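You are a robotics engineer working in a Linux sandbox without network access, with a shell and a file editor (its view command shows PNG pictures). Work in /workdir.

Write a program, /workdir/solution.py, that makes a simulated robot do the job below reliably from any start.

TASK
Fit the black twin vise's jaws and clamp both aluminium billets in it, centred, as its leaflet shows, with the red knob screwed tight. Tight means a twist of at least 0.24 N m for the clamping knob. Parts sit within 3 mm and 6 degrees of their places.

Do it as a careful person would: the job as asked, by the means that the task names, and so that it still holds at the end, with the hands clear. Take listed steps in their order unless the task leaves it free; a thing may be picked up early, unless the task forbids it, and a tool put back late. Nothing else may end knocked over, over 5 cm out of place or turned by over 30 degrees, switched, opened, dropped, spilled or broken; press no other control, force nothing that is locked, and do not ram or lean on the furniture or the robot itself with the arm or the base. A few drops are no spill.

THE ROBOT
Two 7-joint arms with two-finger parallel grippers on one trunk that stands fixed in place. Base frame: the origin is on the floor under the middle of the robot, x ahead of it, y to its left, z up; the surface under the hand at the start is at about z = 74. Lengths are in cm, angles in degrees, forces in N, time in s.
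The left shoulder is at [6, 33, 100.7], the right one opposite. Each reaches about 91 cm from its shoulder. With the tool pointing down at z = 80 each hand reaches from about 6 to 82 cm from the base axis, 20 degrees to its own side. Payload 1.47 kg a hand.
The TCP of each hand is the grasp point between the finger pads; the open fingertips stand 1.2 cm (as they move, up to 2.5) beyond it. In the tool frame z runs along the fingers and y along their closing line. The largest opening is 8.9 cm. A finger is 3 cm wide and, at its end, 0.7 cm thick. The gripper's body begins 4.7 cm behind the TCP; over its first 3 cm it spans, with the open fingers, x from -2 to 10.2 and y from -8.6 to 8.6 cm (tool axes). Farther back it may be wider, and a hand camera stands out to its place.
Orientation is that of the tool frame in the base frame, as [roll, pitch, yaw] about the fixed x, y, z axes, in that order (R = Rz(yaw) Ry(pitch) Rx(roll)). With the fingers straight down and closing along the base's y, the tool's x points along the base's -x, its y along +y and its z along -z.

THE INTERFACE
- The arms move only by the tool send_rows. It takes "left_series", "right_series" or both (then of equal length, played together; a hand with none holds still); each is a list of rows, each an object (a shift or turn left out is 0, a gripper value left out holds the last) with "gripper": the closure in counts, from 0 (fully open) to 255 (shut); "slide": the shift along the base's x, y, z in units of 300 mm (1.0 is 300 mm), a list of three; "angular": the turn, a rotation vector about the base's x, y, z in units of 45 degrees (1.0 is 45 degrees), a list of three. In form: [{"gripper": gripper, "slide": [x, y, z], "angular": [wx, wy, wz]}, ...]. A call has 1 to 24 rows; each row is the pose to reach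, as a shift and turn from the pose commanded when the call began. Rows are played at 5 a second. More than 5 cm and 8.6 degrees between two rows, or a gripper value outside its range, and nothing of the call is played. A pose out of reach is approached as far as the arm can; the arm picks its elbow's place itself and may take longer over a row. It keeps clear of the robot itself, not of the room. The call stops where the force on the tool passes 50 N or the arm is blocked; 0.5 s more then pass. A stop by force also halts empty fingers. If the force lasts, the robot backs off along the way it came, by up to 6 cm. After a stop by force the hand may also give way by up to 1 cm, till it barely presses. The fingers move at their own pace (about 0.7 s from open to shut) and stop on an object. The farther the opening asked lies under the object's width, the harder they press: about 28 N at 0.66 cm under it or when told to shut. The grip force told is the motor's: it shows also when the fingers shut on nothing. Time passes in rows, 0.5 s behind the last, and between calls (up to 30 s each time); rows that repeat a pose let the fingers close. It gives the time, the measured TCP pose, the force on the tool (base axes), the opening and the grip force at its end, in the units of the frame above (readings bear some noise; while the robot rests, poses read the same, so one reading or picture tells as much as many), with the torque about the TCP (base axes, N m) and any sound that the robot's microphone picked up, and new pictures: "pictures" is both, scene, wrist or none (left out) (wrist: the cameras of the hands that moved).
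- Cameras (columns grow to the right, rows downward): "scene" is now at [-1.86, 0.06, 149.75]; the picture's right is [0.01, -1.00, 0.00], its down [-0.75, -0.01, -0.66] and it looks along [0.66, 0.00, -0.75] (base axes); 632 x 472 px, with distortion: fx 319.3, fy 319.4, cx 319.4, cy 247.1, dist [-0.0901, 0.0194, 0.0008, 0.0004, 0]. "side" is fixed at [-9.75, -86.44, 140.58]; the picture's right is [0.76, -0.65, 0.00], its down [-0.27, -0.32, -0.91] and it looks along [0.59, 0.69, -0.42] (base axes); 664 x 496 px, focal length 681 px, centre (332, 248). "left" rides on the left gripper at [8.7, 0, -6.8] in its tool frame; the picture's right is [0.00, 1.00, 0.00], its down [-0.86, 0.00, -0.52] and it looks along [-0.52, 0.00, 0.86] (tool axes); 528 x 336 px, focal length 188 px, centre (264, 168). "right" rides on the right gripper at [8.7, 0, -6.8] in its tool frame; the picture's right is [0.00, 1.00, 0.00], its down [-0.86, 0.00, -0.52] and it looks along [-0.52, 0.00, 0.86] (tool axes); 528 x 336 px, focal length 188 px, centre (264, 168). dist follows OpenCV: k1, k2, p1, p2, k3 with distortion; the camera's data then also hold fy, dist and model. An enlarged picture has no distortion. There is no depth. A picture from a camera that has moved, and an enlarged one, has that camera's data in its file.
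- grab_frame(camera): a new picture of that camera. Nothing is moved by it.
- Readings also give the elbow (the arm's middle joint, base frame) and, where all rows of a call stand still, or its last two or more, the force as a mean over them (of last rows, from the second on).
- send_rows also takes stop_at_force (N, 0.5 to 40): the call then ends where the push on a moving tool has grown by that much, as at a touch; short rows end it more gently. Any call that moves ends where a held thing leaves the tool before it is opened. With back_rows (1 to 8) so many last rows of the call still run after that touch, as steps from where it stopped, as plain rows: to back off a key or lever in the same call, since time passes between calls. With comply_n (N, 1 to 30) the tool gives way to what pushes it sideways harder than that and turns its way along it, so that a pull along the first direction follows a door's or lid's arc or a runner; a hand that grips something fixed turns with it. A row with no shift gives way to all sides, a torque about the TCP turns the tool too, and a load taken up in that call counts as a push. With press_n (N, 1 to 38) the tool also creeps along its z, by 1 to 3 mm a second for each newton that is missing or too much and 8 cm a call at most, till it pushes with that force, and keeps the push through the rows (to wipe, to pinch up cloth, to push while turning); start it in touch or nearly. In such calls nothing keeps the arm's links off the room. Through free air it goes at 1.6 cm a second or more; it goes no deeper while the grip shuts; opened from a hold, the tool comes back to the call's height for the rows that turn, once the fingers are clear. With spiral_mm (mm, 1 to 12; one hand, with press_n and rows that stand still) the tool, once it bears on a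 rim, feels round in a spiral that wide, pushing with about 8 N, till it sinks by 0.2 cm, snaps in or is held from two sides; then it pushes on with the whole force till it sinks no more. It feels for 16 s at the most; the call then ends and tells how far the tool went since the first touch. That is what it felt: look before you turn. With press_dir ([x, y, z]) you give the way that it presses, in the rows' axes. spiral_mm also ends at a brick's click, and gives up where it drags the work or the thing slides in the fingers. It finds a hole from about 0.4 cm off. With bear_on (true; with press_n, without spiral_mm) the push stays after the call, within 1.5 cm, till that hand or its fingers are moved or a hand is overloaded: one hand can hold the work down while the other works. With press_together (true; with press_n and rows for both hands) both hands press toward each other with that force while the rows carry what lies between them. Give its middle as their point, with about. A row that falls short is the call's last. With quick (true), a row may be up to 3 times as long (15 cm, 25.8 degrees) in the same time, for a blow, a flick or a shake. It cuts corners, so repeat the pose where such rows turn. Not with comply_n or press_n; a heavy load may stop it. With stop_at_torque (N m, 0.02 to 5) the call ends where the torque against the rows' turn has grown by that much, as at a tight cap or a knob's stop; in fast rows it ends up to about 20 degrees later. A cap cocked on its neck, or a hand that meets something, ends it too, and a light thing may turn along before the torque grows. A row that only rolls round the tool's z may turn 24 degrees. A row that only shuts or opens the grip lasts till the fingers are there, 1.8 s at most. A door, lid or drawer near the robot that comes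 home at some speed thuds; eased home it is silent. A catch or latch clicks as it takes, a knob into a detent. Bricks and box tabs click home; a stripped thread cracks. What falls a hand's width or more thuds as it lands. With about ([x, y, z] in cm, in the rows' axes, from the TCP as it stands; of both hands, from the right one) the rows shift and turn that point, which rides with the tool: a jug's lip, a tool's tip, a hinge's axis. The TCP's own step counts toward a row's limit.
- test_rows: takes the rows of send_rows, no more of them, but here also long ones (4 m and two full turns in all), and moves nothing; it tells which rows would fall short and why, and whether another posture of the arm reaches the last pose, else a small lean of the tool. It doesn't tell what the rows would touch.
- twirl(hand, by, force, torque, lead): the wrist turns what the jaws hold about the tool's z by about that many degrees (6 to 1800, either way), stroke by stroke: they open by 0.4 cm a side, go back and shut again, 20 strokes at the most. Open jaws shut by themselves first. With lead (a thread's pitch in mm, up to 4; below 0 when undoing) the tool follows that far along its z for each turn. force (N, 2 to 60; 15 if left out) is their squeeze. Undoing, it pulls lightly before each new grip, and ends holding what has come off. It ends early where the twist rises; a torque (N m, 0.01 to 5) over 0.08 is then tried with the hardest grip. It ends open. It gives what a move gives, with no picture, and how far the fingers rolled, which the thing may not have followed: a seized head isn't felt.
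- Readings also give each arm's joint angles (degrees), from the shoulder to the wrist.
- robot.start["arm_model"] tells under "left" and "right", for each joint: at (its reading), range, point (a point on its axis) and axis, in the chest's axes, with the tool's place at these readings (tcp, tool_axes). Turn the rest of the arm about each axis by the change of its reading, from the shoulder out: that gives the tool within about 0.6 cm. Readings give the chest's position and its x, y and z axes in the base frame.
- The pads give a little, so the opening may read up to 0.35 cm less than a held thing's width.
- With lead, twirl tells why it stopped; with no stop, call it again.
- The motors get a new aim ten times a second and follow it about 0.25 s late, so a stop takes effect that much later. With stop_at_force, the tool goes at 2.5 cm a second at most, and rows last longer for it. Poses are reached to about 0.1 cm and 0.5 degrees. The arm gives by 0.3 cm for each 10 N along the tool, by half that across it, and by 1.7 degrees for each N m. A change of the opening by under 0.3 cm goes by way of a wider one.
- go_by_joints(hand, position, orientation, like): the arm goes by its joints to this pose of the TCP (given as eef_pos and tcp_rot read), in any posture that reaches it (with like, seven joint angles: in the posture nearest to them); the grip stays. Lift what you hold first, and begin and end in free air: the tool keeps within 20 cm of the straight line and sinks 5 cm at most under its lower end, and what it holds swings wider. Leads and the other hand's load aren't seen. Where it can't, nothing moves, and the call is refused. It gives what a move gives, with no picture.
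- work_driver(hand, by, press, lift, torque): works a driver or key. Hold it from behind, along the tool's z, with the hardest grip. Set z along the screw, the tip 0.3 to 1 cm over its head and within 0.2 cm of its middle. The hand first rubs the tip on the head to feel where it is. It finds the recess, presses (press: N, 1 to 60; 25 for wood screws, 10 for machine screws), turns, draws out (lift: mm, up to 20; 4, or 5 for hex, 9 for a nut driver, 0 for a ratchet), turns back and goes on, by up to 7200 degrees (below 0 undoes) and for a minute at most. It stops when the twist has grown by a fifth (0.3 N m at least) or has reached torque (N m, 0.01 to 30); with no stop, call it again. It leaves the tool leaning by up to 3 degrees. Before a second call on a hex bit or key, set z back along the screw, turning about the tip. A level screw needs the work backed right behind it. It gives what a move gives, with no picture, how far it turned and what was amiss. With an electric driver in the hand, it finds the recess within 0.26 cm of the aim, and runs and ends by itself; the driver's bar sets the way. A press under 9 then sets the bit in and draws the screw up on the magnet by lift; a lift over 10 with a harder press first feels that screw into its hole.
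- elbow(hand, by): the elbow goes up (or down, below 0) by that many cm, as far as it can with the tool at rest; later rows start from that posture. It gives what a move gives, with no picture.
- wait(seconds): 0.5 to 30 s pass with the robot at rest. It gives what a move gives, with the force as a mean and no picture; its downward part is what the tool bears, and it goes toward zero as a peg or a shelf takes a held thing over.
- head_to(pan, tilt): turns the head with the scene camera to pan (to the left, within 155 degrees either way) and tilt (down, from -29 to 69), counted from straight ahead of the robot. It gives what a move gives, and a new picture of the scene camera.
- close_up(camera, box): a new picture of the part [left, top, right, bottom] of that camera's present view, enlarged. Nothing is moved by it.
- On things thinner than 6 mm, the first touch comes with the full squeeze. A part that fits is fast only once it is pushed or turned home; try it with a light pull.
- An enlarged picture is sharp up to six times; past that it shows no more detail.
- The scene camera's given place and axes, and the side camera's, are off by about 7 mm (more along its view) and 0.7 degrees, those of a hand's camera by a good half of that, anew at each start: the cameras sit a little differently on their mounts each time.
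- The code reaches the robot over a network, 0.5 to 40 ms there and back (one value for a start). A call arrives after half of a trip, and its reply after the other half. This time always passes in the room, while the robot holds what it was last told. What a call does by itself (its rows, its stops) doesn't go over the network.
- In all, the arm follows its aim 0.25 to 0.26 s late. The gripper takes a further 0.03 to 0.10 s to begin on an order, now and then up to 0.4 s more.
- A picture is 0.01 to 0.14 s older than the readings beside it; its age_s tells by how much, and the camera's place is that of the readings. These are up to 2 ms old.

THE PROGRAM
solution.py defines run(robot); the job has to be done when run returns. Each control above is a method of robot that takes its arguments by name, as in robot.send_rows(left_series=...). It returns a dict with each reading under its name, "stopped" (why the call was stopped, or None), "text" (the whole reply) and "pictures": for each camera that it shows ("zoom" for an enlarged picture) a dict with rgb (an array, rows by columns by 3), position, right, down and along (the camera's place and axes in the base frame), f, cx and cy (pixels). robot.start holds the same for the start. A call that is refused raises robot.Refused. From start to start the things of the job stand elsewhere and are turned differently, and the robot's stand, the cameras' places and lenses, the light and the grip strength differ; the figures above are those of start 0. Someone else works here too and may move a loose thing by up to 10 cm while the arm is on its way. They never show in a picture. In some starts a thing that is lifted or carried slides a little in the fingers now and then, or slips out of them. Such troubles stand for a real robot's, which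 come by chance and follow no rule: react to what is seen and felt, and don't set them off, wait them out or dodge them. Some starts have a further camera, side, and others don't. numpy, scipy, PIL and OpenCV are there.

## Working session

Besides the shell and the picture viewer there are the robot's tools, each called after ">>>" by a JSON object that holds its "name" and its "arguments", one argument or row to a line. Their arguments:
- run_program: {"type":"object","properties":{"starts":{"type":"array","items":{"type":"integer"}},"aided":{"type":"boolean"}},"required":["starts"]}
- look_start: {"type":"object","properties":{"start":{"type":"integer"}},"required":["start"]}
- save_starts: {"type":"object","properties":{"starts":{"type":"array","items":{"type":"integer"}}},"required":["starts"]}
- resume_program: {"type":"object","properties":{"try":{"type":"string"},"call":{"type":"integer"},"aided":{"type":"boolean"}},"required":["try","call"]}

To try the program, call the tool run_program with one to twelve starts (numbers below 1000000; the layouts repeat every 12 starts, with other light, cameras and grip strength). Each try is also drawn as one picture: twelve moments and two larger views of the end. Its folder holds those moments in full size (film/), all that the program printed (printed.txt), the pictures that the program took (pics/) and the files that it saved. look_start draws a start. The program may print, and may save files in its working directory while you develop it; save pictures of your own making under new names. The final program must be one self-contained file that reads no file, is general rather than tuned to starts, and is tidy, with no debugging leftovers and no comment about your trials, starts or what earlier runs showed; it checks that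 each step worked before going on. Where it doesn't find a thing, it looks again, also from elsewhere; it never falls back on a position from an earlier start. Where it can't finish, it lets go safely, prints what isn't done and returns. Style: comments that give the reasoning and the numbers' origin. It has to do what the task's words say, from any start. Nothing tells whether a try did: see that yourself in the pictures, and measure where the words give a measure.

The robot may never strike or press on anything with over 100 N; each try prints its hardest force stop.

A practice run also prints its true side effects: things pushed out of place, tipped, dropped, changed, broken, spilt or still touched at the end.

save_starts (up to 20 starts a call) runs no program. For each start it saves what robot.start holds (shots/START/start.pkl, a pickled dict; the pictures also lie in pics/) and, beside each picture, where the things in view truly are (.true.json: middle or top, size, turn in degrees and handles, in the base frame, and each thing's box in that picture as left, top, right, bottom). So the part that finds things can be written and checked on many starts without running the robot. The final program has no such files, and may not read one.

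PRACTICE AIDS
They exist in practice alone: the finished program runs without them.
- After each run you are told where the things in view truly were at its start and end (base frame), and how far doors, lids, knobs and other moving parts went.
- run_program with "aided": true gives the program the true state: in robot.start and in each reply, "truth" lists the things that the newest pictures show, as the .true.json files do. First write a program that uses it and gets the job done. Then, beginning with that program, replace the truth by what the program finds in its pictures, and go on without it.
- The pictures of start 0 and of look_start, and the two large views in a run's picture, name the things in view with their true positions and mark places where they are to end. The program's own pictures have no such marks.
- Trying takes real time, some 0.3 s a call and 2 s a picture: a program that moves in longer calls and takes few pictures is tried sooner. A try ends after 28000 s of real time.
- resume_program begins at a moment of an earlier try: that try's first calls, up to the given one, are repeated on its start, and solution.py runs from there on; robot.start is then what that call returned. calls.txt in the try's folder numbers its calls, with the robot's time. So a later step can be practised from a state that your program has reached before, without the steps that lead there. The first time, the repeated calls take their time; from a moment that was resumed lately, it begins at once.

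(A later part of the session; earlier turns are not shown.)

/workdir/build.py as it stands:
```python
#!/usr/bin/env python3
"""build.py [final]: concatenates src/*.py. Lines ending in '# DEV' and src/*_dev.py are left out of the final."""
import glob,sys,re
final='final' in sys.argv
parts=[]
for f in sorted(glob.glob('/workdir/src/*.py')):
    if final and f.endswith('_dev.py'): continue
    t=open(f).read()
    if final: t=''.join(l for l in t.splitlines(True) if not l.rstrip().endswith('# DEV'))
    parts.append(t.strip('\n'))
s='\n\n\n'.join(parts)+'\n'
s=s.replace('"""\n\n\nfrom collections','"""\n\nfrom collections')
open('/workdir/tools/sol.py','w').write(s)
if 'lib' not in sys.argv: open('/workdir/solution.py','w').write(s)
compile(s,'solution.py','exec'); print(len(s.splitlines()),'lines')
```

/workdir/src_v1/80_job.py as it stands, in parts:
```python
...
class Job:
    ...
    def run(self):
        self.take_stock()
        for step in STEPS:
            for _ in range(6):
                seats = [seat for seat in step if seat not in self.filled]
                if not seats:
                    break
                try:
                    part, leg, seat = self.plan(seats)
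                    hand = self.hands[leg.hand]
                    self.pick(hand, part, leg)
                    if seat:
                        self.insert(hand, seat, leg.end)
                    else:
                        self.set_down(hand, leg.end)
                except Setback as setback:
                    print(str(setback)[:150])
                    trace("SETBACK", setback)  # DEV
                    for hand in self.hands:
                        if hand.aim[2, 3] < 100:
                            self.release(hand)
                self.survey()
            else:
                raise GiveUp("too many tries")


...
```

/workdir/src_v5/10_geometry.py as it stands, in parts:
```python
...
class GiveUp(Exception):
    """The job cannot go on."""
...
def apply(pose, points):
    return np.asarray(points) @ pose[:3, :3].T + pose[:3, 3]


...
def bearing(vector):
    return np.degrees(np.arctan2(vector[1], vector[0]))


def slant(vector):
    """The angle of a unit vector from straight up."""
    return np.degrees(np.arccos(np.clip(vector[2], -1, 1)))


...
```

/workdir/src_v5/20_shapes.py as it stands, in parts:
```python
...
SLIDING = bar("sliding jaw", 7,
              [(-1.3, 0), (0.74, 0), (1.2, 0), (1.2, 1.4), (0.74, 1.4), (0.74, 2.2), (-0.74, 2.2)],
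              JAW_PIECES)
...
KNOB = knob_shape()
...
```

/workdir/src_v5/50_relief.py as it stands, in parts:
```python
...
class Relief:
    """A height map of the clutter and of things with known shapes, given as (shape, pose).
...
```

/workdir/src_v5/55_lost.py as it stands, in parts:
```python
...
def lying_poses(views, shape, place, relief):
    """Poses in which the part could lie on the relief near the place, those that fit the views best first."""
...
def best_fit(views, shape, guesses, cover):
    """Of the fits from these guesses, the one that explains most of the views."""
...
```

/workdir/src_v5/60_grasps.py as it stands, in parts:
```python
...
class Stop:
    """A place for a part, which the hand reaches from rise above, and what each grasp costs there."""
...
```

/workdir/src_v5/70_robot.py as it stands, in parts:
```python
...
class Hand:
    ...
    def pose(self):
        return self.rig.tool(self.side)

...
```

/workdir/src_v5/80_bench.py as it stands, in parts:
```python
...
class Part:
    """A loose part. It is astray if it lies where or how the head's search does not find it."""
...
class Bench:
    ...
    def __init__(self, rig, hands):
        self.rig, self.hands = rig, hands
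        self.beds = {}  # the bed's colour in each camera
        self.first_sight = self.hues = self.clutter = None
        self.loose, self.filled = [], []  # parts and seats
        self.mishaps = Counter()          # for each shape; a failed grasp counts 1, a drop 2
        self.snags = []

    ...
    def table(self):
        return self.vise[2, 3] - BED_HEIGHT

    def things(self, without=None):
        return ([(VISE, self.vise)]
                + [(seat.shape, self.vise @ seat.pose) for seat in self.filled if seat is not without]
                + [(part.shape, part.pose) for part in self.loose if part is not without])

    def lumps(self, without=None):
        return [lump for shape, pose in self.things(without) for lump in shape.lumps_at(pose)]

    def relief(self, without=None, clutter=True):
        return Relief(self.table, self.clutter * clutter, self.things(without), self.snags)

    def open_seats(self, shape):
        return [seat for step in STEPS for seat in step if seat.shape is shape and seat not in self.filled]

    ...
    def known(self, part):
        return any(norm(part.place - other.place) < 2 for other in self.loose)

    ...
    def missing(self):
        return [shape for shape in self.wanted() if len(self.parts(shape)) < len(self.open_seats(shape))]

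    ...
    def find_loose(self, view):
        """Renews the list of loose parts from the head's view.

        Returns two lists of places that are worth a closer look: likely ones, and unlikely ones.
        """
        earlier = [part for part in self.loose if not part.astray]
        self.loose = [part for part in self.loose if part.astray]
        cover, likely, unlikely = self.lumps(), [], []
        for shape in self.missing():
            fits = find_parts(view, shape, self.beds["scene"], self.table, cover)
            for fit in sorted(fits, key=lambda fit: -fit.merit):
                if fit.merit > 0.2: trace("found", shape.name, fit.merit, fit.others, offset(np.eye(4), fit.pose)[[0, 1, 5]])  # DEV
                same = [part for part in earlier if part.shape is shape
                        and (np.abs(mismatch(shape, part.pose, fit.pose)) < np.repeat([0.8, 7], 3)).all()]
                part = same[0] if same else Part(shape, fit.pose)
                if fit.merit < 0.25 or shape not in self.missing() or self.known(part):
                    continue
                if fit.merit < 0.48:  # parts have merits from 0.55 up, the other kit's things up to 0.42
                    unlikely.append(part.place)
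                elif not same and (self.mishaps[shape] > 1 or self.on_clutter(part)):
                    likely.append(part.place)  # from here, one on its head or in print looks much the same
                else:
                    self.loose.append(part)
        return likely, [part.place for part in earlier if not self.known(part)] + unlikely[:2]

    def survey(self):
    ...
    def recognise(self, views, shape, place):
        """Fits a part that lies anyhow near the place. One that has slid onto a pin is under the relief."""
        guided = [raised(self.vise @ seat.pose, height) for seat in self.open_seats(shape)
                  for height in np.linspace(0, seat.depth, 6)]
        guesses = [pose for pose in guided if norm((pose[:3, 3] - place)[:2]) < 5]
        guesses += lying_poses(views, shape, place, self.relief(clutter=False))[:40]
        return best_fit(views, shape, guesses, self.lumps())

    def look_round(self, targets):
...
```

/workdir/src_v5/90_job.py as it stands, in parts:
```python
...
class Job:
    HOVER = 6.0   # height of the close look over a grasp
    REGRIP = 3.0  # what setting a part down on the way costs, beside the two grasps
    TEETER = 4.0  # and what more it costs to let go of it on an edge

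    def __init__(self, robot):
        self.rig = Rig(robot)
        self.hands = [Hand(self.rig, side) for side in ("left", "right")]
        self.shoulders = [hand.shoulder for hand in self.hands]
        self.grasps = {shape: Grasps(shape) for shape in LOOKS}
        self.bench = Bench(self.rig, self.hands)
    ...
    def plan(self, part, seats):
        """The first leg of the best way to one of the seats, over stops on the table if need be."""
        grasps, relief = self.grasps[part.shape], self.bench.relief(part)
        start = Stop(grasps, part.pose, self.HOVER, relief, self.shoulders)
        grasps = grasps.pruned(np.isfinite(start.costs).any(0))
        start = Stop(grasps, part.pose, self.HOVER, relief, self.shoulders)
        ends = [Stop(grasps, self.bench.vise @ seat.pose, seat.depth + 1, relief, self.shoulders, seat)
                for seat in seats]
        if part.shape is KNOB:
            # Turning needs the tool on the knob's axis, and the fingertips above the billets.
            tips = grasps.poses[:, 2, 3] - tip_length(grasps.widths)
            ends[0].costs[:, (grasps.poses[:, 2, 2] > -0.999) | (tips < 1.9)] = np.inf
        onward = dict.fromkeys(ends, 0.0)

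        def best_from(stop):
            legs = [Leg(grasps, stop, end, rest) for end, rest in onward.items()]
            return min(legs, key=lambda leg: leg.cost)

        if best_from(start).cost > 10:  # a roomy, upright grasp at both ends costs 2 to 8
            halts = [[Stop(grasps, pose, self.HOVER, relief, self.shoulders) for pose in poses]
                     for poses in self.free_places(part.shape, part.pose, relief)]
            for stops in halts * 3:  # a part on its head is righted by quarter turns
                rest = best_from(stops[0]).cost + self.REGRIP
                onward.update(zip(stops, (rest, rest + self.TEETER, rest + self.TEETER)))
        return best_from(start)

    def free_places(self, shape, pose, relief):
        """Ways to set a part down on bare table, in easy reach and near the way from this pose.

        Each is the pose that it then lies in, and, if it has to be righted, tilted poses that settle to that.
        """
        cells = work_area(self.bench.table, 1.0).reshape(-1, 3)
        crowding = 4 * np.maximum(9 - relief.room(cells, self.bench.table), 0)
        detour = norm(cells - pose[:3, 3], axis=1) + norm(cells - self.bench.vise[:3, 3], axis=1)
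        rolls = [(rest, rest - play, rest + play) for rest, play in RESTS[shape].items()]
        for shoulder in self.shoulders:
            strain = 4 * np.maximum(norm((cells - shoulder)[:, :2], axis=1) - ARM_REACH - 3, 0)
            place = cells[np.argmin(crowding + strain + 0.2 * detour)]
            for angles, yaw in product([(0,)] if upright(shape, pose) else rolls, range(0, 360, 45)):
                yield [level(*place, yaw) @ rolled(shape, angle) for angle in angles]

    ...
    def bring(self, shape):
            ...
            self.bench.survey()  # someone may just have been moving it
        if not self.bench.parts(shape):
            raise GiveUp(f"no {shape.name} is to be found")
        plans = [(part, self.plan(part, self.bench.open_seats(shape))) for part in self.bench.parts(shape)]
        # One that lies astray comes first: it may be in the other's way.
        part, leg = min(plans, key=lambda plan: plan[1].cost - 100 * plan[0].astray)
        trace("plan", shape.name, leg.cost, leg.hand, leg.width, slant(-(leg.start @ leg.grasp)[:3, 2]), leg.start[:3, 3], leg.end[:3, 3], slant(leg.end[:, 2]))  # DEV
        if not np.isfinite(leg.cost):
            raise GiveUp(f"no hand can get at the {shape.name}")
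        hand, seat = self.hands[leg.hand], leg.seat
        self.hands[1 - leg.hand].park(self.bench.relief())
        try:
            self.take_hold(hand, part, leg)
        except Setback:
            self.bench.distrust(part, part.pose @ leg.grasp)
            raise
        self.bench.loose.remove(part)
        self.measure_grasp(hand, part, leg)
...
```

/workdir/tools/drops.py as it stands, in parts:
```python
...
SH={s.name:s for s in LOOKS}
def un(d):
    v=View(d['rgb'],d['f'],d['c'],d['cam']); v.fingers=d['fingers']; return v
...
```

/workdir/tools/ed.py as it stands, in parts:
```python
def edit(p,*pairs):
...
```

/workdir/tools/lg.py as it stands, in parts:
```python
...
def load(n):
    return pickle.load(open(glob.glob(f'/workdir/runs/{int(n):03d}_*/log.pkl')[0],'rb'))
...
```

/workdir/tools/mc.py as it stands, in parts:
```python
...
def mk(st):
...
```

```bash
cd /workdir/tools && cat > e_room.py <<'EOF'
from ed import edit
edit('90_job.py',
('''        """The first leg of the best way to one of the seats, over stops on the table if need be."""
''','''        """The first leg of the best way to one of the seats, over stops on the table if need be.

        With no seats, the way leads to a free place on the table.
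        """
'''),
('''        if part.shape is KNOB:
            # Turning needs''','''        if not seats:
            ends = [Stop(grasps, poses[0], self.HOVER, relief, self.shoulders)
                    for poses in self.free_places(part.shape, part.pose, relief)]
        elif part.shape is KNOB:
            # Turning needs'''),
('''    def free_places(self, shape, pose, relief):
''','''    def plan_room(self, part):
        """A loose part that hems this one in, and the leg that takes it aside."""
        others = [other for other in self.bench.loose
                  if other is not part and norm(other.place - part.place) < self.ROOM]
        for other in sorted(others, key=lambda other: norm(other.place - part.place)):
            leg = self.plan(other, [])
            if np.isfinite(leg.cost):
                return other, leg
        raise GiveUp(f"no hand can get at the {part.shape.name}")

    def free_places(self, shape, pose, relief):
'''),
('''np.maximum(9 - relief.room''','''np.maximum(self.ROOM - relief.room'''),
('''    REGRIP = 3.0 ''','''    ROOM = 9.0    # round a part's middle, for half its length and the hand beside it
    REGRIP = 3.0 '''),
('''            raise GiveUp(f"no hand can get at the {shape.name}")
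        hand, seat''','''            part, leg = self.plan_room(part)
        hand, seat'''))
EOF
python3 e_room.py && cd .. && python3 build.py lib && cd tools && cat > t_room.py <<'EOF'
from mc import *
st=pickle.load(open('/workdir/runs/024_start535/dev.pkl','rb'))['state'][-1]
job=mk(st); b=job.bench
for p in b.loose: print(p.shape.name,p.place,round(bearing(p.pose[:,0])),round(slant(p.pose[:,2])))
print([s.shape.name for s in b.filled])
for part in b.parts(SLIDING):
    t=time.time(); leg=job.plan(part,b.open_seats(SLIDING)); print(part.place,leg.cost,time.time()-t)
    while not np.isfinite(leg.cost):
        o,l=job.plan_room(part); print('aside',o.shape.name,o.place,l.end[:3,3],l.cost,time.time()-t)
        o.pose=l.end
        leg=job.plan(part,b.open_seats(SLIDING)); print(leg.cost,leg.seat)
EOF
python3 t_room.py
```

```text
1810 lines
aluminium billet [74.07 13.27 75.76] -6 0
aluminium billet [ 80.66 -10.08  75.76] 28 0
brass wedge [75.73 23.12 75.61] 89 0
clamping knob [ 67.21 -23.57  75.86] 58 0
sliding jaw [ 77.05 -13.07  75.1 ] -143 0
['fixed jaw', 'fixed jaw', 'sliding jaw']
[ 77.05 -13.07  75.1 ] inf 3.3248629570007324
aside aluminium billet [ 80.66 -10.08  75.76] [53.   -6.   74.01] 3.954420995519747 7.2108154296875
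18.80517392120629 None
```

```bash
cd /workdir && sed -i 's/^DROPS = .*/DROPS = 2/' src/75_dev.py && python3 build.py
```

```text
1810 lines
```

>>> {"name": "run_program", "arguments": {
  "starts": [535,540,541,542,543,544,545,546],
  "aided": true
}}

```text
start 535: the program ran to its end; ended at 1447 s after 840 calls; force stops 0; side effects: none; picture: runs/026_start535/film.png
truly, at the start (base frame, cm): fixed jaw middle [59.5, 12.1, 75.1], turned -76.0 degrees; sliding jaw middle [64.7, 20.8, 75.1], turned -73.0 degrees; aluminium billet middle [74.1, 13.2, 75.7], turned -7.0 degrees; fixed jaw middle [52.2, -16.2, 75.1], turned 76.0 degrees; sliding jaw middle [77.3, -20.4, 75.1], turned 108.0 degrees; aluminium billet middle [79.6, -10.7, 75.7], turned 29.0 degrees; brass wedge middle [75.8, 23.1, 75.6], turned -92.0 degrees; clamping knob middle [67.1, -23.5, 75.8], turned -81.0 degrees; twist drill middle [64.9, 31.0, 79.2], turned -90.0 degrees; gold collet middle [64.9, 37.0, 76.0], turned -90.0 degrees; ruby stylus middle [71.1, 31.0, 78.6], turned -90.0 degrees; collet nut middle [71.1, 36.8, 77.1], turned -90.0 degrees
truly, at the end (base frame, cm): fixed jaw middle [68.0, 5.7, 81.1], turned 90.0 degrees; sliding jaw middle [68.0, -0.9, 81.1], turned 89.0 degrees; aluminium billet middle [68.1, 2.2, 83.1], turned 90.0 degrees; fixed jaw middle [68.0, -11.7, 81.1], turned -90.0 degrees; sliding jaw middle [68.0, -5.1, 81.1], turned -91.0 degrees; aluminium billet middle [68.2, -8.2, 83.1], turned 90.0 degrees; brass wedge middle [68.1, -3.0, 81.8], turned -91.0 degrees; clamping knob middle [68.0, -3.0, 85.2], turned -78.0 degrees; collet chuck middle [67.5, 69.5, 80.9], turned -50.0 degrees; gold collet middle [64.9,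 37.0, 76.0], turned -90.0 degrees
Setback: injected fixed jaw
Setback: the fixed jaw is not where it was seen
Setback: the fixed jaw is not where it was seen
Setback: injected sliding jaw
Setback: injected sliding jaw
Setback: injected aluminium billet
Done: both billets are clamped and the knob is tight.
tilts [0, 0, 0, 0, 0, 0, 0, 0]

start 540: the program ran to its end; ended at 1816 s after 784 calls; force stops 0; side effects: none; picture: runs/026_start540/film.png
truly, at the start (base frame, cm): fixed jaw middle [57.7, 11.4, 75.1], turned -85.0 degrees; sliding jaw middle [67.8, 24.0, 75.1], turned -93.0 degrees; aluminium billet middle [75.0, 15.9, 75.7], turned 1.0 degrees; fixed jaw middle [56.5, -9.0, 75.1], turned 105.0 degrees; sliding jaw middle [56.0, -19.3, 75.1], turned 125.0 degrees; aluminium billet middle [67.0, -20.0, 75.7], turned -29.0 degrees; brass wedge middle [66.6, 15.8, 75.6], turned -74.0 degrees; clamping knob middle [62.7, -30.6, 75.8], turned -90.0 degrees; twist drill middle [64.9, 31.0, 79.2], turned -90.0 degrees; gold collet middle [64.9, 37.0, 76.0], turned -90.0 degrees; ruby stylus middle [71.1, 31.0, 78.6], turned -90.0 degrees; collet nut middle [71.1, 36.8, 77.1], turned -90.0 degrees
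truly, at the end (base frame, cm): fixed jaw middle [68.0, 5.7, 81.1], turned 91.0 degrees; sliding jaw middle [68.1, 16.9, 78.3], turned -40.0 degrees; aluminium billet middle [75.0, 15.9, 75.7], turned 1.0 degrees; fixed jaw middle [68.0, -11.7, 81.1], turned -90.0 degrees; sliding jaw middle [68.0, -5.0, 81.1], turned -90.0 degrees; aluminium billet middle [67.0, -20.0, 75.7], turned -29.0 degrees; brass wedge middle [66.5, 15.8, 75.6], turned -74.0 degrees; clamping knob middle [62.7, -30.6, 75.8], turned -90.0 degrees; collet chuck middle [67.5, 69.5, 80.9], turned -50.0 degrees; gold collet middle [64.9, 37.0, 76.0], turned -90.0 degrees
Setback: injected sliding jaw
Setback: injected sliding jaw
Not done: no sliding jaw is to be found. Still to fit: sliding jaw, aluminium billet, brass wedge, clamping knob
tilts [0, 0, 0, 0, 0, 0, 0, 0]

start 541: the program ran to its end; ended at 1918 s after 1112 calls; force stops 0; side effects: none; picture: runs/026_start541/film.png
truly, at the start (base frame, cm): fixed jaw middle [55.8, 5.5, 75.1], turned -106.0 degrees; sliding jaw middle [55.8, 15.3, 75.1], turned -102.0 degrees; aluminium billet middle [75.3, 16.5, 75.7], turned 30.0 degrees; fixed jaw middle [62.5, -20.5, 75.1], turned 89.0 degrees; sliding jaw middle [74.4, -23.3, 75.1], turned 88.0 degrees; aluminium billet middle [80.0, -11.2, 75.7], turned 5.0 degrees; brass wedge middle [66.4, 14.2, 75.6], turned -112.0 degrees; clamping knob middle [81.2, -29.6, 75.8], turned -76.0 degrees
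truly, at the end (base frame, cm): fixed jaw middle [68.0, 5.7, 81.1], turned 90.0 degrees; sliding jaw middle [68.0, -5.2, 81.1], turned -90.0 degrees; aluminium billet middle [68.1, 2.2, 83.1], turned -90.0 degrees; fixed jaw middle [68.0, -11.7, 81.1], turned -89.0 degrees; sliding jaw middle [68.0, -0.9, 81.1], turned 90.0 degrees; aluminium billet middle [68.0, -8.2, 83.1], turned 90.0 degrees; brass wedge middle [68.0, -3.0, 81.8], turned -90.0 degrees; clamping knob middle [68.0, -3.0, 85.2], turned 167.0 degrees; collet chuck middle [67.5, 69.5, 80.9], turned -50.0 degrees; gold collet middle [64.9, 37.0, 76.0], turned -90.0 degrees; twist drill middle [64.9, 31.0, 79.2], turned -90.0 degrees
Setback: injected fixed jaw
Setback: the right arm stopped: stopped in row 10 (right hand): the held thing left the tool; the commanded pose is now the measured one
Setback: the fixed jaw did not come along
Setback: the sliding jaw is not where it was seen
Setback: injected sliding jaw
Setback: the right arm stopped: stopped in row 3 (right hand): the held thing left the tool; the commanded pose is now the measured one
Setback: injected sliding jaw
Setback: the right arm stopped: stopped in row 4 (right hand): the held thing left the tool; the commanded pose is now the measured one
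Setback: the left arm stopped: stopped in row 7 (left hand): the held thing left the tool; the commanded pose is now the measured one
Setback: the sliding jaw did not come along
Setback: injected aluminium billet
Done: both billets are clamped and the knob is tight.
tilts [0, 0, 0, 0, 0, 0, 0, 0]

start 542: the program ran to its end; ended at 1693 s after 965 calls; force stops 0; side effects: none; picture: runs/026_start542/film.png
truly, at the start (base frame, cm): fixed jaw middle [60.6, 11.2, 75.1], turned -68.0 degrees; sliding jaw middle [59.9, 22.2, 75.1], turned -97.0 degrees; aluminium billet middle [70.4, 13.5, 75.7], turned -9.0 degrees; fixed jaw middle [58.6, -20.7, 75.1], turned 102.0 degrees; sliding jaw middle [72.8, -21.5, 75.1], turned 90.0 degrees; aluminium billet middle [76.0, -14.9, 75.7], turned -2.0 degrees; brass wedge middle [78.9, 26.1, 75.6], turned -78.0 degrees; clamping knob middle [70.2, -30.7, 75.8], turned -122.0 degrees
truly, at the end (base frame, cm): fixed jaw middle [68.0, 5.7, 81.1], turned 90.0 degrees; sliding jaw middle [68.0, -0.9, 81.1], turned 90.0 degrees; aluminium billet middle [68.1, 2.2, 83.1], turned -90.0 degrees; fixed jaw middle [68.0, -11.7, 81.1], turned -90.0 degrees; sliding jaw middle [68.0, -5.1, 81.1], turned -90.0 degrees; aluminium billet middle [68.2, -8.2, 83.1], turned 90.0 degrees; brass wedge middle [68.1, -3.0, 81.8], turned -90.0 degrees; clamping knob middle [68.0, -3.0, 85.2], turned 125.0 degrees; collet chuck middle [67.5, 69.5, 80.9], turned -50.0 degrees; gold collet middle [64.9, 37.0, 76.0], turned -90.0 degrees
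Setback: injected fixed jaw
Setback: injected sliding jaw
Setback: injected sliding jaw
Setback: the left arm stopped: stopped in row 18 (left hand): the held thing left the tool; the commanded pose is now the measured one
Setback: the right arm stopped: stopped in row 3 (right hand): the held thing left the tool; the commanded pose is now the measured one
Setback: injected clamping knob
Done: both billets are clamped and the knob is tight.
tilts [0, 0, 0, 0, 0, 0, 0, 0]

start 543: the program ran to its end; ended at 1296 s after 760 calls; force stops 0; side effects: none; picture: runs/026_start543/film.png
truly, at the start (base frame, cm): fixed jaw middle [57.7, 2.7, 75.1], turned -116.0 degrees; sliding jaw middle [53.1, 15.4, 75.1], turned -72.0 degrees; aluminium billet middle [78.7, 13.8, 75.7], turned -27.0 degrees; fixed jaw middle [61.9, -21.9, 75.1], turned 97.0 degrees; sliding jaw middle [57.3, -30.2, 75.1], turned 99.0 degrees; aluminium billet middle [75.5, -21.1, 75.7], turned -22.0 degrees; brass wedge middle [68.4, 12.2, 75.6], turned -99.0 degrees; clamping knob middle [76.8, -30.4, 75.8], turned -109.0 degrees; twist drill middle [64.9, 31.0, 79.2], turned -90.0 degrees; ruby stylus middle [71.1, 31.0, 78.6], turned -90.0 degrees; gold collet middle [64.9, 37.0, 76.0], turned -90.0 degrees
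truly, at the end (base frame, cm): fixed jaw middle [68.0, 5.7, 81.1], turned 90.0 degrees; sliding jaw middle [68.0, -5.1, 81.1], turned -90.0 degrees; aluminium billet middle [68.0, 2.2, 83.1], turned 90.0 degrees; fixed jaw middle [68.0, -11.7, 81.1], turned -90.0 degrees; sliding jaw middle [68.0, -0.9, 81.1], turned 90.0 degrees; aluminium billet middle [68.0, -8.2, 83.1], turned 90.0 degrees; brass wedge middle [68.1, -3.0, 81.8], turned -90.0 degrees; clamping knob middle [68.0, -3.0, 85.2], turned 42.0 degrees; collet chuck middle [67.5, 69.5, 80.9], turned -50.0 degrees; gold collet middle [64.9, 37.0, 76.0], turned -90.0 degrees
Setback: the fixed jaw is not where it was seen
Setback: injected fixed jaw
Setback: injected sliding jaw
Setback: injected sliding jaw
Setback: injected aluminium billet
Done: both billets are clamped and the knob is tight.
tilts [0, 0, 0, 0, 0, 0, 0, 0]

start 544: the program ran to its end; ended at 1524 s after 958 calls; force stops 0; side effects: none; picture: runs/026_start544/film.png
truly, at the start (base frame, cm): fixed jaw middle [56.7, 11.5, 75.1], turned -87.0 degrees; sliding jaw middle [70.0, 22.7, 75.1], turned -59.0 degrees; aluminium billet middle [75.2, 14.2, 75.7], turned 19.0 degrees; fixed jaw middle [57.3, -16.3, 75.1], turned 64.0 degrees; sliding jaw middle [69.3, -21.7, 75.1], turned 116.0 degrees; aluminium billet middle [78.8, -20.9, 75.7], turned 34.0 degrees; brass wedge middle [66.1, 11.6, 75.6], turned -83.0 degrees; clamping knob middle [71.6, -30.4, 75.8], turned -93.0 degrees; twist drill middle [64.9, 31.0, 79.2], turned -90.0 degrees; gold collet middle [64.9, 37.0, 76.0], turned -90.0 degrees; ruby stylus middle [71.1, 31.0, 78.6], turned -90.0 degrees; collet nut middle [71.1, 36.8, 77.1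], turned -90.0 degrees
truly, at the end (base frame, cm): fixed jaw middle [68.0, 5.7, 81.1], turned 90.0 degrees; sliding jaw middle [68.0, -5.1, 81.1], turned -90.0 degrees; aluminium billet middle [68.0, 2.2, 83.1], turned -90.0 degrees; fixed jaw middle [68.0, -11.7, 81.1], turned -90.0 degrees; sliding jaw middle [68.0, -0.8, 81.1], turned 90.0 degrees; aluminium billet middle [68.0, -8.1, 83.1], turned 90.0 degrees; brass wedge middle [67.9, -3.0, 81.8], turned -90.0 degrees; clamping knob middle [68.0, -3.0, 85.2], turned 86.0 degrees; collet chuck middle [67.5, 69.5, 80.9], turned -50.0 degrees; gold collet middle [64.9, 37.0, 76.0], turned -90.0 degrees
Setback: injected fixed jaw
Setback: injected fixed jaw
Setback: injected sliding jaw
Setback: injected sliding jaw
Done: both billets are clamped and the knob is tight.
tilts [0, 0, 0, 0, 0, 0, 0, 0]

start 545: the program ran to its end; ended at 1222 s after 724 calls; force stops 0; side effects: none; picture: runs/026_start545/film.png
truly, at the start (base frame, cm): fixed jaw middle [64.2, 14.6, 75.1], turned -85.0 degrees; sliding jaw middle [53.0, 9.9, 75.1], turned -80.0 degrees; aluminium billet middle [74.0, 13.6, 75.7], turned 25.0 degrees; fixed jaw middle [62.8, -16.5, 75.1], turned 54.0 degrees; sliding jaw middle [54.6, -29.0, 75.1], turned 116.0 degrees; aluminium billet middle [79.2, -17.9, 75.7], turned 4.0 degrees; brass wedge middle [74.6, 25.0, 75.6], turned -88.0 degrees; clamping knob middle [72.7, -28.5, 75.8], turned -66.0 degrees
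truly, at the end (base frame, cm): fixed jaw middle [68.0, 5.7, 81.1], turned 90.0 degrees; sliding jaw middle [68.0, -5.2, 81.1], turned -90.0 degrees; aluminium billet middle [68.1, 2.1, 83.1], turned -90.0 degrees; fixed jaw middle [68.0, -11.7, 81.1], turned -90.0 degrees; sliding jaw middle [68.0, -0.9, 81.1], turned 90.0 degrees; aluminium billet middle [68.1, -8.2, 83.1], turned 90.0 degrees; brass wedge middle [67.9, -3.0, 81.8], turned -90.0 degrees; clamping knob middle [68.0, -3.0, 85.2], turned -56.0 degrees; collet chuck middle [67.5, 69.5, 80.9], turned -50.0 degrees; gold collet middle [64.9, 37.0, 76.0], turned -90.0 degrees
Setback: injected sliding jaw
Setback: injected sliding jaw
Setback: the aluminium billet did not come along
Setback: injected brass wedge
Done: both billets are clamped and the knob is tight.
tilts [0, 0, 0, 0, 0, 0, 0, 0]

start 546: the program ran to its end; ended at 2564 s after 1531 calls; force stops 0; side effects: none; picture: runs/026_start546/film.png
truly, at the start (base frame, cm): fixed jaw middle [55.0, 8.3, 75.1], turned -87.0 degrees; sliding jaw middle [54.1, 21.2, 75.1], turned -61.0 degrees; aluminium billet middle [73.5, 12.5, 75.7], turned 24.0 degrees; fixed jaw middle [55.0, -13.2, 75.1], turned 128.0 degrees; sliding jaw middle [72.9, -20.9, 75.1], turned 59.0 degrees; aluminium billet middle [82.4, -13.9, 75.7], turned -5.0 degrees; brass wedge middle [75.5, 24.8, 75.6], turned -78.0 degrees; clamping knob middle [63.1, -23.7, 75.8], turned -82.0 degrees
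truly, at the end (base frame, cm): fixed jaw middle [68.0, 5.7, 81.1], turned 90.0 degrees; sliding jaw middle [68.0, -0.9, 81.1], turned 90.0 degrees; aluminium billet middle [68.2, 2.2, 83.1], turned -90.0 degrees; fixed jaw middle [68.0, -11.7, 81.1], turned -90.0 degrees; sliding jaw middle [68.0, -5.1, 81.1], turned -90.0 degrees; aluminium billet middle [68.0, -8.1, 83.1], turned 90.0 degrees; brass wedge middle [68.0, -3.0, 81.8], turned 90.0 degrees; clamping knob middle [68.0, -3.0, 85.2], turned 81.0 degrees; collet chuck middle [67.5, 69.5, 80.9], turned -50.0 degrees; gold collet middle [64.9, 37.0, 76.0], turned -90.0 degrees
Setback: injected fixed jaw
Setback: injected sliding jaw
Setback: injected sliding jaw
Setback: the aluminium billet is not where it was seen
Setback: injected clamping knob
Setback: the right arm stopped: stopped in row 11 (right hand): the held thing left the tool; the commanded pose is now the measured one
Done: both billets are clamped and the knob is tight.
tilts [0, 0, 0, 0, 0, 0, 0, 0]
```

```bash
cd /workdir && sed -i 's/^DROPS = .*/DROPS = 0/' src/75_dev.py && python3 build.py final && grep -n "INJECT" -A40 runs/026_start540/trace.txt | cut -c1-220 | tail -90
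```

```text
1716 lines
129:177 208s INJECT sliding jaw [ 60.62 -13.69  79.65]
130-178 209s SETBACK injected sliding jaw []
131-192 216s found sliding jaw 0.78 [72, 50] [ 59.47 -15.15 172.07]
132-192 216s found sliding jaw 0.77 [33, 72] [ 67.82  23.96 -93.16]
133-192 216s found sliding jaw 0.35 [22, 32] [ 65.58  29.17 -89.83]
134-192 216s found sliding jaw 0.31 [22, 22] [62.74 35.79 -0.31]
135-192 216s found sliding jaw 0.31 [20, 29] [ 75.95  29.15 -90.33]
136-192 216s found sliding jaw 0.30 [25, 28] [  63.32   32.02 -179.83]
137-192 216s found sliding jaw 0.30 [38, 26] [65.55 38.57 89.98]
138-192 216s found sliding jaw 0.22 [30, 27] [ 76.76  36.57 119.38]
139-192 216s found aluminium billet 0.86 [54] [ 66.98 -19.96 151.09]
140-192 216s found aluminium billet 0.75 [63] [75.03 15.85  1.47]
141-192 216s found aluminium billet 0.34 [30] [90.87  1.38 -9.51]
142-192 216s found aluminium billet 0.33 [31] [89.42 10.73 96.33]
143-192 216s found aluminium billet 0.31 [27] [89.94 -6.02 82.08]
144-192 216s found aluminium billet 0.27 [23] [85.91 31.91 90.06]
145-192 216s found aluminium billet 0.26 [24] [86.91 42.37 84.74]
146-192 216s found aluminium billet 0.25 [22] [91.01 31.9  90.11]
147-192 216s found aluminium billet 0.25 [22] [86.93 36.59 90.29]
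148-192 216s found aluminium billet 0.23 [22] [ 87.88 -26.76  78.44]
149-192 216s found brass wedge 0.82 [51] [ 66.59  15.74 104.99]
150-192 216s found brass wedge 0.22 [27] [92.57  7.62 78.15]
151-192 216s found clamping knob 0.71 [42] [ 62.63 -30.66  58.  ]
152-207 236s hunt sliding jaw [ 59.52 -15.15  75.04] 0.79 [ 59.58 -15.16  75.05] err [-0.02  0.04 -0.05] tilt 0/1
153-225 284s placed 4 fixed jaw 0.60 [ 0.07 -0.05 -0.04 -0.16 -0.68  0.87] err [-0.   -0.03 -0.1 ] tilt 0/1
154-225 284s placed 4 fixed jaw 0.62 [ 0.05  0.03 -0.05  0.35 -1.02  0.27] err [-0.    0.01 -0.11] tilt 0/1
155-225 284s plan sliding jaw 3.75 1 7.00 0.98 [ 59.51 -15.15  73.95] [68.02 -5.   79.94] 0.00
156-230 291s close 0.66 [34] [-0.03 -0.01  0.   -0.01 -0.06  0.09]
157-232 295s gripped 7.00 [ 0.2  0.1 -0.2] [-0.02  0.03  0.04 -0.09 -0.1  -0.15]
158-234 295s grasp 0.44 [-0.1  0.   0. ] err [-0.15 -0.04 -0.05] tilt 0/1
159-239 301s held 0.65 [0.   0.03 0.51] 7.00 err [ 0.   -0.09 -0.09] tilt 1/1
160-241 304s down 0 True [-0.04  0.01  0.38  0.12  0.09 -0.28] [-0.7 -0.5 -2.2]
161-242 314s STOP send_rows stopped in row 3 (right hand): it sank and bears again, or is held from two sides; the commanded pose is now the measured one
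162-242 314s spiral [-0.03 -0.05 -0.02 -0.28 -0.91  0.22] [-1.  -0.2 -0.4]
163-243 315s slid [ 0.14 -0.01 -0.02 -0.28 -0.91  0.22] [ 0.   0.3 -2.1]
164-247 317s placed 1 sliding jaw 0.76 [-0.07  0.06 -0.08  0.11  3.26  0.11] err [ 0.09  0.05 -0.13] tilt 0/3
165-260 323s found sliding jaw 0.78 [31, 74] [ 67.82  23.95 -93.12]
166-260 323s found sliding jaw 0.34 [22, 32] [ 65.57  29.16 -90.49]
167-260 323s found sliding jaw 0.32 [24, 29] [  63.33   32.   -179.46]
168-260 323s found sliding jaw 0.31 [18, 29] [ 75.99  29.14 -90.15]
169-260 323s found sliding jaw 0.29 [37, 26] [65.55 38.57 89.98]
--
189:272 340s INJECT sliding jaw [67.79 15.2  81.19]
190-273 341s SETBACK injected sliding jaw []
191-287 347s found sliding jaw 0.76 [29, 59] [ 71.21  17.47 -39.82]
192-287 347s found sliding jaw 0.35 [22, 33] [ 65.61  29.16 -89.66]
193-287 347s found sliding jaw 0.32 [24, 29] [  63.33   32.03 -179.68]
194-287 347s found sliding jaw 0.31 [20, 29] [ 76.    29.14 -90.1 ]
195-287 347s found sliding jaw 0.30 [38, 27] [65.55 38.58 90.05]
196-287 347s found sliding jaw 0.23 [20, 23] [ 76.14  36.2  -37.15]
197-287 347s found sliding jaw 0.23 [21, 21] [  63.29   35.84 -179.73]
198-287 347s found sliding jaw 0.23 [32, 29] [ 76.73  36.5  118.57]
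199-287 347s found aluminium billet 0.86 [54] [ 66.97 -19.98 151.04]
200-287 347s found aluminium billet 0.68 [57] [75.02 15.85  1.49]
201-287 347s found aluminium billet 0.35 [30] [89.93 -6.12 83.3 ]
202-287 347s found aluminium billet 0.34 [30] [90.83  1.37 -9.65]
203-287 347s found aluminium billet 0.34 [32] [89.43 10.73 96.32]
204-287 347s found aluminium billet 0.27 [25] [89.62 31.9  90.18]
205-287 347s found aluminium billet 0.26 [23] [85.92 31.91 90.08]
206-287 347s found aluminium billet 0.24 [22] [86.99 42.25 82.1 ]
207-287 347s found aluminium billet 0.24 [21] [86.93 36.6  90.51]
208-287 347s found aluminium billet 0.23 [23] [ 88.07 -26.81  78.48]
209-287 347s found brass wedge 0.22 [27] [92.57  7.59 77.73]
210-287 347s found clamping knob 0.72 [41] [ 62.63 -30.68  82.  ]
211-301 364s hunt brass wedge [71.17 17.5  75.04] 0.38 [68.14 17.   75.43] err [ 1.64  1.2  -0.17] tilt 0/79
212-315 412s hunt brass wedge [68.   16.   75.94] 0.50 [66.55 15.78 75.58] err [ 0.05 -0.02 -0.02] tilt 0/1
213-332 462s hunt sliding jaw [65.61 29.21 75.04] 0.41 [63.11 32.02 74.83] err [-4.99 15.12 -3.47] tilt 0/173
214-348 512s hunt sliding jaw [63.38 32.03 75.04] 0.48 [63.25 32.33 75.  ] err [-4.85 15.43 -3.3 ] tilt 0/15
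215-369 568s hunt sliding jaw [76.52 -6.01 75.94] 0.39 [73.24 -6.05 76.38] err [ 5.24 -1.05 -4.72] tilt 0/71
216-386 620s hunt sliding jaw [76.53 -0.01 75.94] 0.38 [73.36 -2.78 76.42] err [ 5.36  2.22 -4.68] tilt 0/85
217-403 669s hunt sliding jaw [ 76.52 -12.01  75.94] 0.30 [ 73.34 -11.96  75.71] err [ 5.34 -6.96 -5.39] tilt 0/73
218-422 723s hunt sliding jaw [76.54  5.99 75.94] 0.28 [73.2   4.6  77.04] err [ 5.2   9.6  -4.06] tilt 0/13
219-439 778s hunt brass wedge [68.02 -6.   81.94] 0.43 [66.95 -8.34 81.72] err [  0.45 -24.14   6.12] tilt 0/62
220-453 826s hunt brass wedge [68.03 -0.   81.94] 0.34 [67.28  2.52 82.19] err [  0.78 -13.28   6.59] tilt 0/74
221-467 874s hunt brass wedge [ 68.02 -12.    81.94] 0.41 [68.18 -8.41 82.04] err [  1.68 -24.21   6.44] tilt 0/56
222-482 926s hunt brass wedge [68.04  6.   81.94] 0.45 [67.06  5.48 83.04] err [  0.56 -10.32   7.44] tilt 0/72
223-499 980s hunt brass wedge [ 72.26 -17.01  75.94] 0.34 [ 68.75 -18.12  80.17] err [  2.25 -33.92   4.57] tilt 0/89
224-514 1032s hunt sliding jaw [72.29 10.99 75.94] 0.31 [68.95  9.39 76.54] err [ 0.85 -7.51 -1.76] tilt 0/73
225-539 1086s placed 4 fixed jaw 0.61 [ 0.06 -0.03 -0.02 -0.1  -0.82  0.69] err [ 0.01 -0.02 -0.08] tilt 0/1
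226-539 1086s placed 4 fixed jaw 0.63 [ 0.04  0.04 -0.04  0.38  0.61 -0.01] err [-0.01  0.03 -0.1 ] tilt 0/1
227-539 1086s placed 4 sliding jaw 0.69 [ 0.03  0.01 -0.01 -0.37 -0.9  -0.23] err [ 0.04  0.04 -0.07] tilt 0/1
228-552 1094s found sliding jaw 0.76 [30, 59] [ 71.21  17.47 -39.78]
229-552 1094s found sliding jaw 0.34 [22, 32] [ 65.57  29.17 -90.17]
```

```bash
cd /workdir && for s in 541 542 546; do echo == $s; grep -B6 "SETBACK.*\(left the tool\|come along\)" runs/026_start$s/trace.txt | grep -v "TEXT\|STOP"| cut -c1-170; done
```

```text
== 541
176 250s plan fixed jaw 2.24 1 7.00 1.10 [ 62.04 -24.8   73.94] [ 68.07 -11.97  79.9 ] 0.00
180 260s close 0.71 [77] [ 0.02 -0.03 -0.03  0.03  0.01 -0.12]
182 265s gripped 7.01 [ 0.6 -0.4 -0.7] [ 0.03  0.02  0.07 -0.29 -0.02  0.18]
184 265s grasp 0.64 [-0.01  0.    0.  ] err [-0.01 -0.09 -0.09] tilt 0/1
186 269s SETBACK the right arm stopped: stopped in row 10 (right hand): the held thing left the tool; the commanded pose is now the measured one []
--
198 276s found clamping knob 0.70 [41] [ 81.29 -29.57  74.  ]
214 296s hunt fixed jaw [ 65.41 -18.27  75.  ] 0.79 [ 65.36 -18.27  75.06] err [-0.04  0.03 -0.04] tilt 0/0
214 296s plan fixed jaw 1.67 1 7.00 0.32 [ 65.36 -18.54  73.96] [ 68.07 -11.97  79.9 ] 0.00
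219 334s close 0.64 [63] [ 0.03 -0.04 -0.03  0.05  0.03  0.74]
221 339s gripped 7.00 [-0.6  0.7  0.2] [-0.03 -0.07  0.01 -0.   -0.11 -0.03]
223 339s grasp 0.24 [0.05 0.   0.  ] err [ 0.05  0.03 -0.06] tilt 0/0
224 340s SETBACK the fixed jaw did not come along []
--
393 584s plan sliding jaw 3.47 1 7.00 0.85 [55.    5.08 73.92] [68.03 -4.97 79.9 ] 0.00
398 597s close 0.62 [49] [ 0.02  0.01 -0.01 -0.03 -0.05  0.09]
400 602s gripped 7.00 [-0.1 -0.3  0.8] [-0.    0.04  0.14 -0.26  0.06 -0.2 ]
402 602s grasp 0.56 [-0.06  0.   -0.  ] err [ 0.03 -0.06 -0.09] tilt 0/1
404 605s SETBACK the right arm stopped: stopped in row 3 (right hand): the held thing left the tool; the commanded pose is now the measured one []
--
570 888s plan sliding jaw 44.54 1 2.50 25.31 [ 75.59 -12.17  78.03] [52.96 -7.04 76.1 ] 180.00
575 919s close 0.72 [39] [-0.   -0.07 -0.    0.05  0.02  0.25]
577 924s gripped 2.51 [0.  1.  0.6] [-0.01  0.05 -0.08  0.17  0.08  0.16]
579 924s grasp 0.46 [0. 0. 0.] err [-0.01 -0.01 -0.09] tilt 125/125
580 926s SETBACK the right arm stopped: stopped in row 4 (right hand): the held thing left the tool; the commanded pose is now the measured one [('sliding jaw', [76.6, -1
--
753 1320s plan sliding jaw 29.30 0 7.00 31.67 [52.98 -7.02 76.1 ] [53.   -7.81 75.88] 130.00
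758 1355s close 0.76 [39] [-0.01  0.    0.   -0.01  0.01 -0.03]
760 1360s gripped 6.98 [-0.7 -0.2  2.1] [ 0.   -0.08  0.06 -0.17 -0.1  -0.28]
762 1360s grasp 0.81 [-0.03  0.   -0.02] err [ 0.05 -0.02 -0.1 ] tilt 180/178
764 1363s SETBACK the left arm stopped: stopped in row 7 (left hand): the held thing left the tool; the commanded pose is now the measured one []
--
813 1437s placed 4 fixed jaw 0.67 [ 0.03 -0.02 -0.01  0.01 -0.89  0.02] err [-0.05  0.05 -0.11] tilt 0/1
813 1437s placed 4 sliding jaw 0.71 [ 0.08  0.    0.04 -0.09 -0.5  -0.04] err [ 0.04  0.01 -0.06] tilt 0/1
813 1437s plan sliding jaw 4.12 1 7.00 1.31 [ 48.38 -11.35  73.93] [68.01 -0.97 79.9 ] 0.00
818 1445s close 0.67 [52] [ 0.   -0.03 -0.01 -0.05  0.04 -0.15]
820 1450s gripped 7.02 [ 0.7  1.2 -0.2] [ 0.03  0.04  0.05 -0.09 -0.26  0.01]
822 1450s grasp 0.51 [-0.06  0.   -0.  ] err [-0.11 -0.08 -0.09] tilt 0/1
823 1451s SETBACK the sliding jaw did not come along []
== 542
384 567s plan sliding jaw 18.22 0 7.00 20.26 [66.67 17.93 75.25] [54.   10.56 74.7 ] 33.00
390 606s close 0.83 [55] [-0.07  0.03 -0.01  0.    0.02  0.02]
392 611s gripped 7.02 [-0.2 -0.4 -0.4] [-0.    0.04 -0.09  0.03 -0.15 -0.1 ]
394 611s grasp 0.76 [0.01 0.   0.  ] err [-0.09  0.04 -0.01] tilt 90/90
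396 616s SETBACK the left arm stopped: stopped in row 18 (left hand): the held thing left the tool; the commanded pose is now the measured one [('sliding jaw', [57.7, 9.8
--
493 806s plan sliding jaw 18.52 1 7.00 23.07 [55.28  8.75 75.26] [52.55  7.45 74.75] 33.00
498 843s close 0.68 [46] [ 0.03  0.03 -0.   -0.04 -0.04  0.57]
500 848s gripped 7.03 [-0.1 -0.6  0.5] [ 0.01  0.05 -0.06  0.26  0.34 -0.09]
502 848s grasp 0.45 [-0.01 -0.    0.  ] err [-0.01  0.05 -0.04] tilt 104/103
505 855s SETBACK the right arm stopped: stopped in row 3 (right hand): the held thing left the tool; the commanded pose is now the measured one [('sliding jaw', [54.4, 4.
== 546
724 1161s gripped 3.77 [ 0.2 -1.   0. ] [-0.07 -0.02  0.03  0.17  0.05  0.1 ]
726 1161s grasp 0.90 [-0.1  0.  -0. ] err [-0.02  0.02 -0.04] tilt 0/0
729 1166s INJECT clamping knob [67.22 -5.65 86.05]
730 1167s SETBACK injected clamping knob []
731 1170s SETBACK the right arm stopped: stopped in row 11 (right hand): the held thing left the tool; the commanded pose is now the measured one [('clamping knob', [57.7
```

```bash
cd /workdir/tools && grep -n "def find_loose" -A32 ../src/80_bench.py | grep -n "DEV"; cat > e_van.py <<'EOF'
from ed import edit
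edit('80_bench.py',
('''        self.mishaps = Counter() ''','''        self.vanished = []                # parts that the head saw at its last look but one, and no longer
        self.mishaps = Counter() '''),
('''        return likely, [part.place for part in earlier if not self.known(part)] + unlikely[:2]
''','''        self.vanished = [part for part in earlier if not self.known(part)]
        return likely, [part.place for part in self.vanished] + unlikely[:2]
'''),
('''        return best_fit(views, shape, guesses, self.lumps())
''','''        for part in self.vanished:  # it may still be there, under one that has fallen on it
            if norm(part.place - place) < 7:
                heap = Relief(self.table, 0 * self.clutter, self.things() + [(part.shape, part.pose)])
                guesses += lying_poses(views, shape, place, heap)[:20] + [part.pose] * (part.shape is shape)
        return best_fit(views, shape, guesses, self.lumps())
'''))
EOF
python3 e_van.py && cd .. && python3 build.py lib && cd tools && sed -n 1,40p drops.py && grep -n "def examine" -A24 ../src/80_bench.py
```

```text
12:144-                if fit.merit > 0.2: trace("found", shape.name, fit.merit, fit.others, offset(np.eye(4), fit.pose)[[0, 1, 5]])  # DEV
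1816 lines
from off import *
SH={s.name:s for s in LOOKS}
def un(d):
    v=View(d['rgb'],d['f'],d['c'],d['cam']); v.fingers=d['fingers']; return v
def samples(runs=('014',)):
    for r in runs:
        for f in sorted(glob.glob(f'/workdir/runs/{r}_start*/drops.pkl')):
            for k,d in enumerate(pickle.load(open(f,'rb'))):
                d['id']=f.split('start')[1].split('/')[0]+'.%d'%k
                yield d
def truth(d):
    T=[t for t in d['truth']+d['T1'] if t['name']==d['shape']]
    return min(T,key=lambda t:norm(t['centre']-d['spot'])) if T else None
if __name__=='__main__':
    ims=[];lab=[]
    for d in samples():
        t=truth(d)
        print(d['id'],d['shape'],d['drop'][:3,3],d['spot'],t and (t['centre'],t['tilt'],t['yaw']))
        ims.append(d['views'][1]['rgb']); lab.append(d['id']+' '+d['shape'][:9])
    mont([gam(cv2.resize(i,(528,336)),.75) for i in ims],7,'a.png',.5,lab)
    print(t)
184:    def examine(self, place):
185-        """Takes note of the missing parts that lie at this place; returns where to look next, if anywhere."""
186-        views, = self.look_round([place + block((-6, 6), (-6, 6), [0])])
187-        while self.missing():  # one may lie on another
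188-            fits = [self.recognise(views, shape, place) for shape in self.missing()]
189-            fit = max(fits, key=lambda fit: fit.share)
190-            part = Part(fit.shape, fit.pose, astray=True)
191-            trace("hunt", fit.shape.name, place, fit.share, part.place, dev_truth(self, fit)); dev_hunt(self, views, fit, place)  # DEV
192-            if fit.share > 0.5 and np.abs(part.place - place)[:2].max() > 2.8:
193-                return [part.place]  # it is at the rim of the search, and may really lie beyond
194-            if fit.share < 0.64 or self.known(part):  # a part shows 0.68 of its edges or more, chance 0.6
195-                break
196-            self.loose.append(part)
197-            # If it was missed at the first look, it was taken for clutter.
198-            near = norm(work_area(part.place[2], CLUTTER_STEP) - part.place, axis=-1) < 6
199-            if self.clutter[near].max(initial=0) < 7:
200-                self.clutter[near] = 0
201-        return []
202-
203-    def recognise(self, views, shape, place):
204-        """Fits a part that lies anyhow near the place. One that has slid onto a pin is under the relief."""
205-        guided = [raised(self.vise @ seat.pose, height) for seat in self.open_seats(shape)
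206-                  for height in np.linspace(0, seat.depth, 6)]
207-        guesses = [pose for pose in guided if norm((pose[:3, 3] - place)[:2]) < 5]
208-        guesses += lying_poses(views, shape, place, self.relief(clutter=False))[:40]
```

```bash
cd /workdir/tools && cat > t_van.py <<'EOF'
from mc import *
D=pickle.load(open('/workdir/runs/026_start540/dev.pkl','rb'))
H=[h for h in D['hunts'] if h['state']['call'] in (301,315)]
old=[s for s in D['state'] if s['call']<280][-1]
for h in H:
    job=mk(h['state']); b=job.bench
    b.vanished=[Part(SH[n],p) for n,p in old['loose'] if n=='brass wedge']
    views=[un(v) for v in h['views']]
    print('place',h['spot'])
    for _ in range(2):
        t=time.time()
        fits=[b.recognise(views,s,h['spot']) for s in b.missing()]
        for f in fits: print('  ',f.shape.name,round(f.share,2),apply(f.pose,f.shape.middle),round(slant(f.pose[:,2])),round(bearing(f.pose[:,0])))
        f=max(fits,key=lambda f:f.share); print(time.time()-t)
        if f.share<.64: break
        b.loose.append(Part(f.shape,f.pose,True))
    for part in b.parts(SLIDING): print(job.plan(part,b.open_seats(SLIDING)).cost)
EOF
python3 t_van.py
```

```text
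place [71.17 17.5  75.04]
   sliding jaw 0.69 [68.09 16.8  78.17] 0 -40
   brass wedge 0.47 [66.57 15.76 75.59] 1 105
121.41217088699341
   brass wedge 0.69 [66.57 15.76 75.59] 1 105
49.447243452072144
4.263795352317074
place [68.   16.   75.94]
   sliding jaw 0.76 [68.12 16.85 78.24] 1 -40
   brass wedge 0.44 [67.16 16.36 77.89] 83 139
129.28790283203125
   brass wedge 0.78 [66.55 15.78 75.58] 1 106
50.39316534996033
4.259652848624508
```

```bash
cd /workdir && sed -i 's/^DROPS = .*/DROPS = 2/' src/75_dev.py && python3 build.py
```

```text
1816 lines
```

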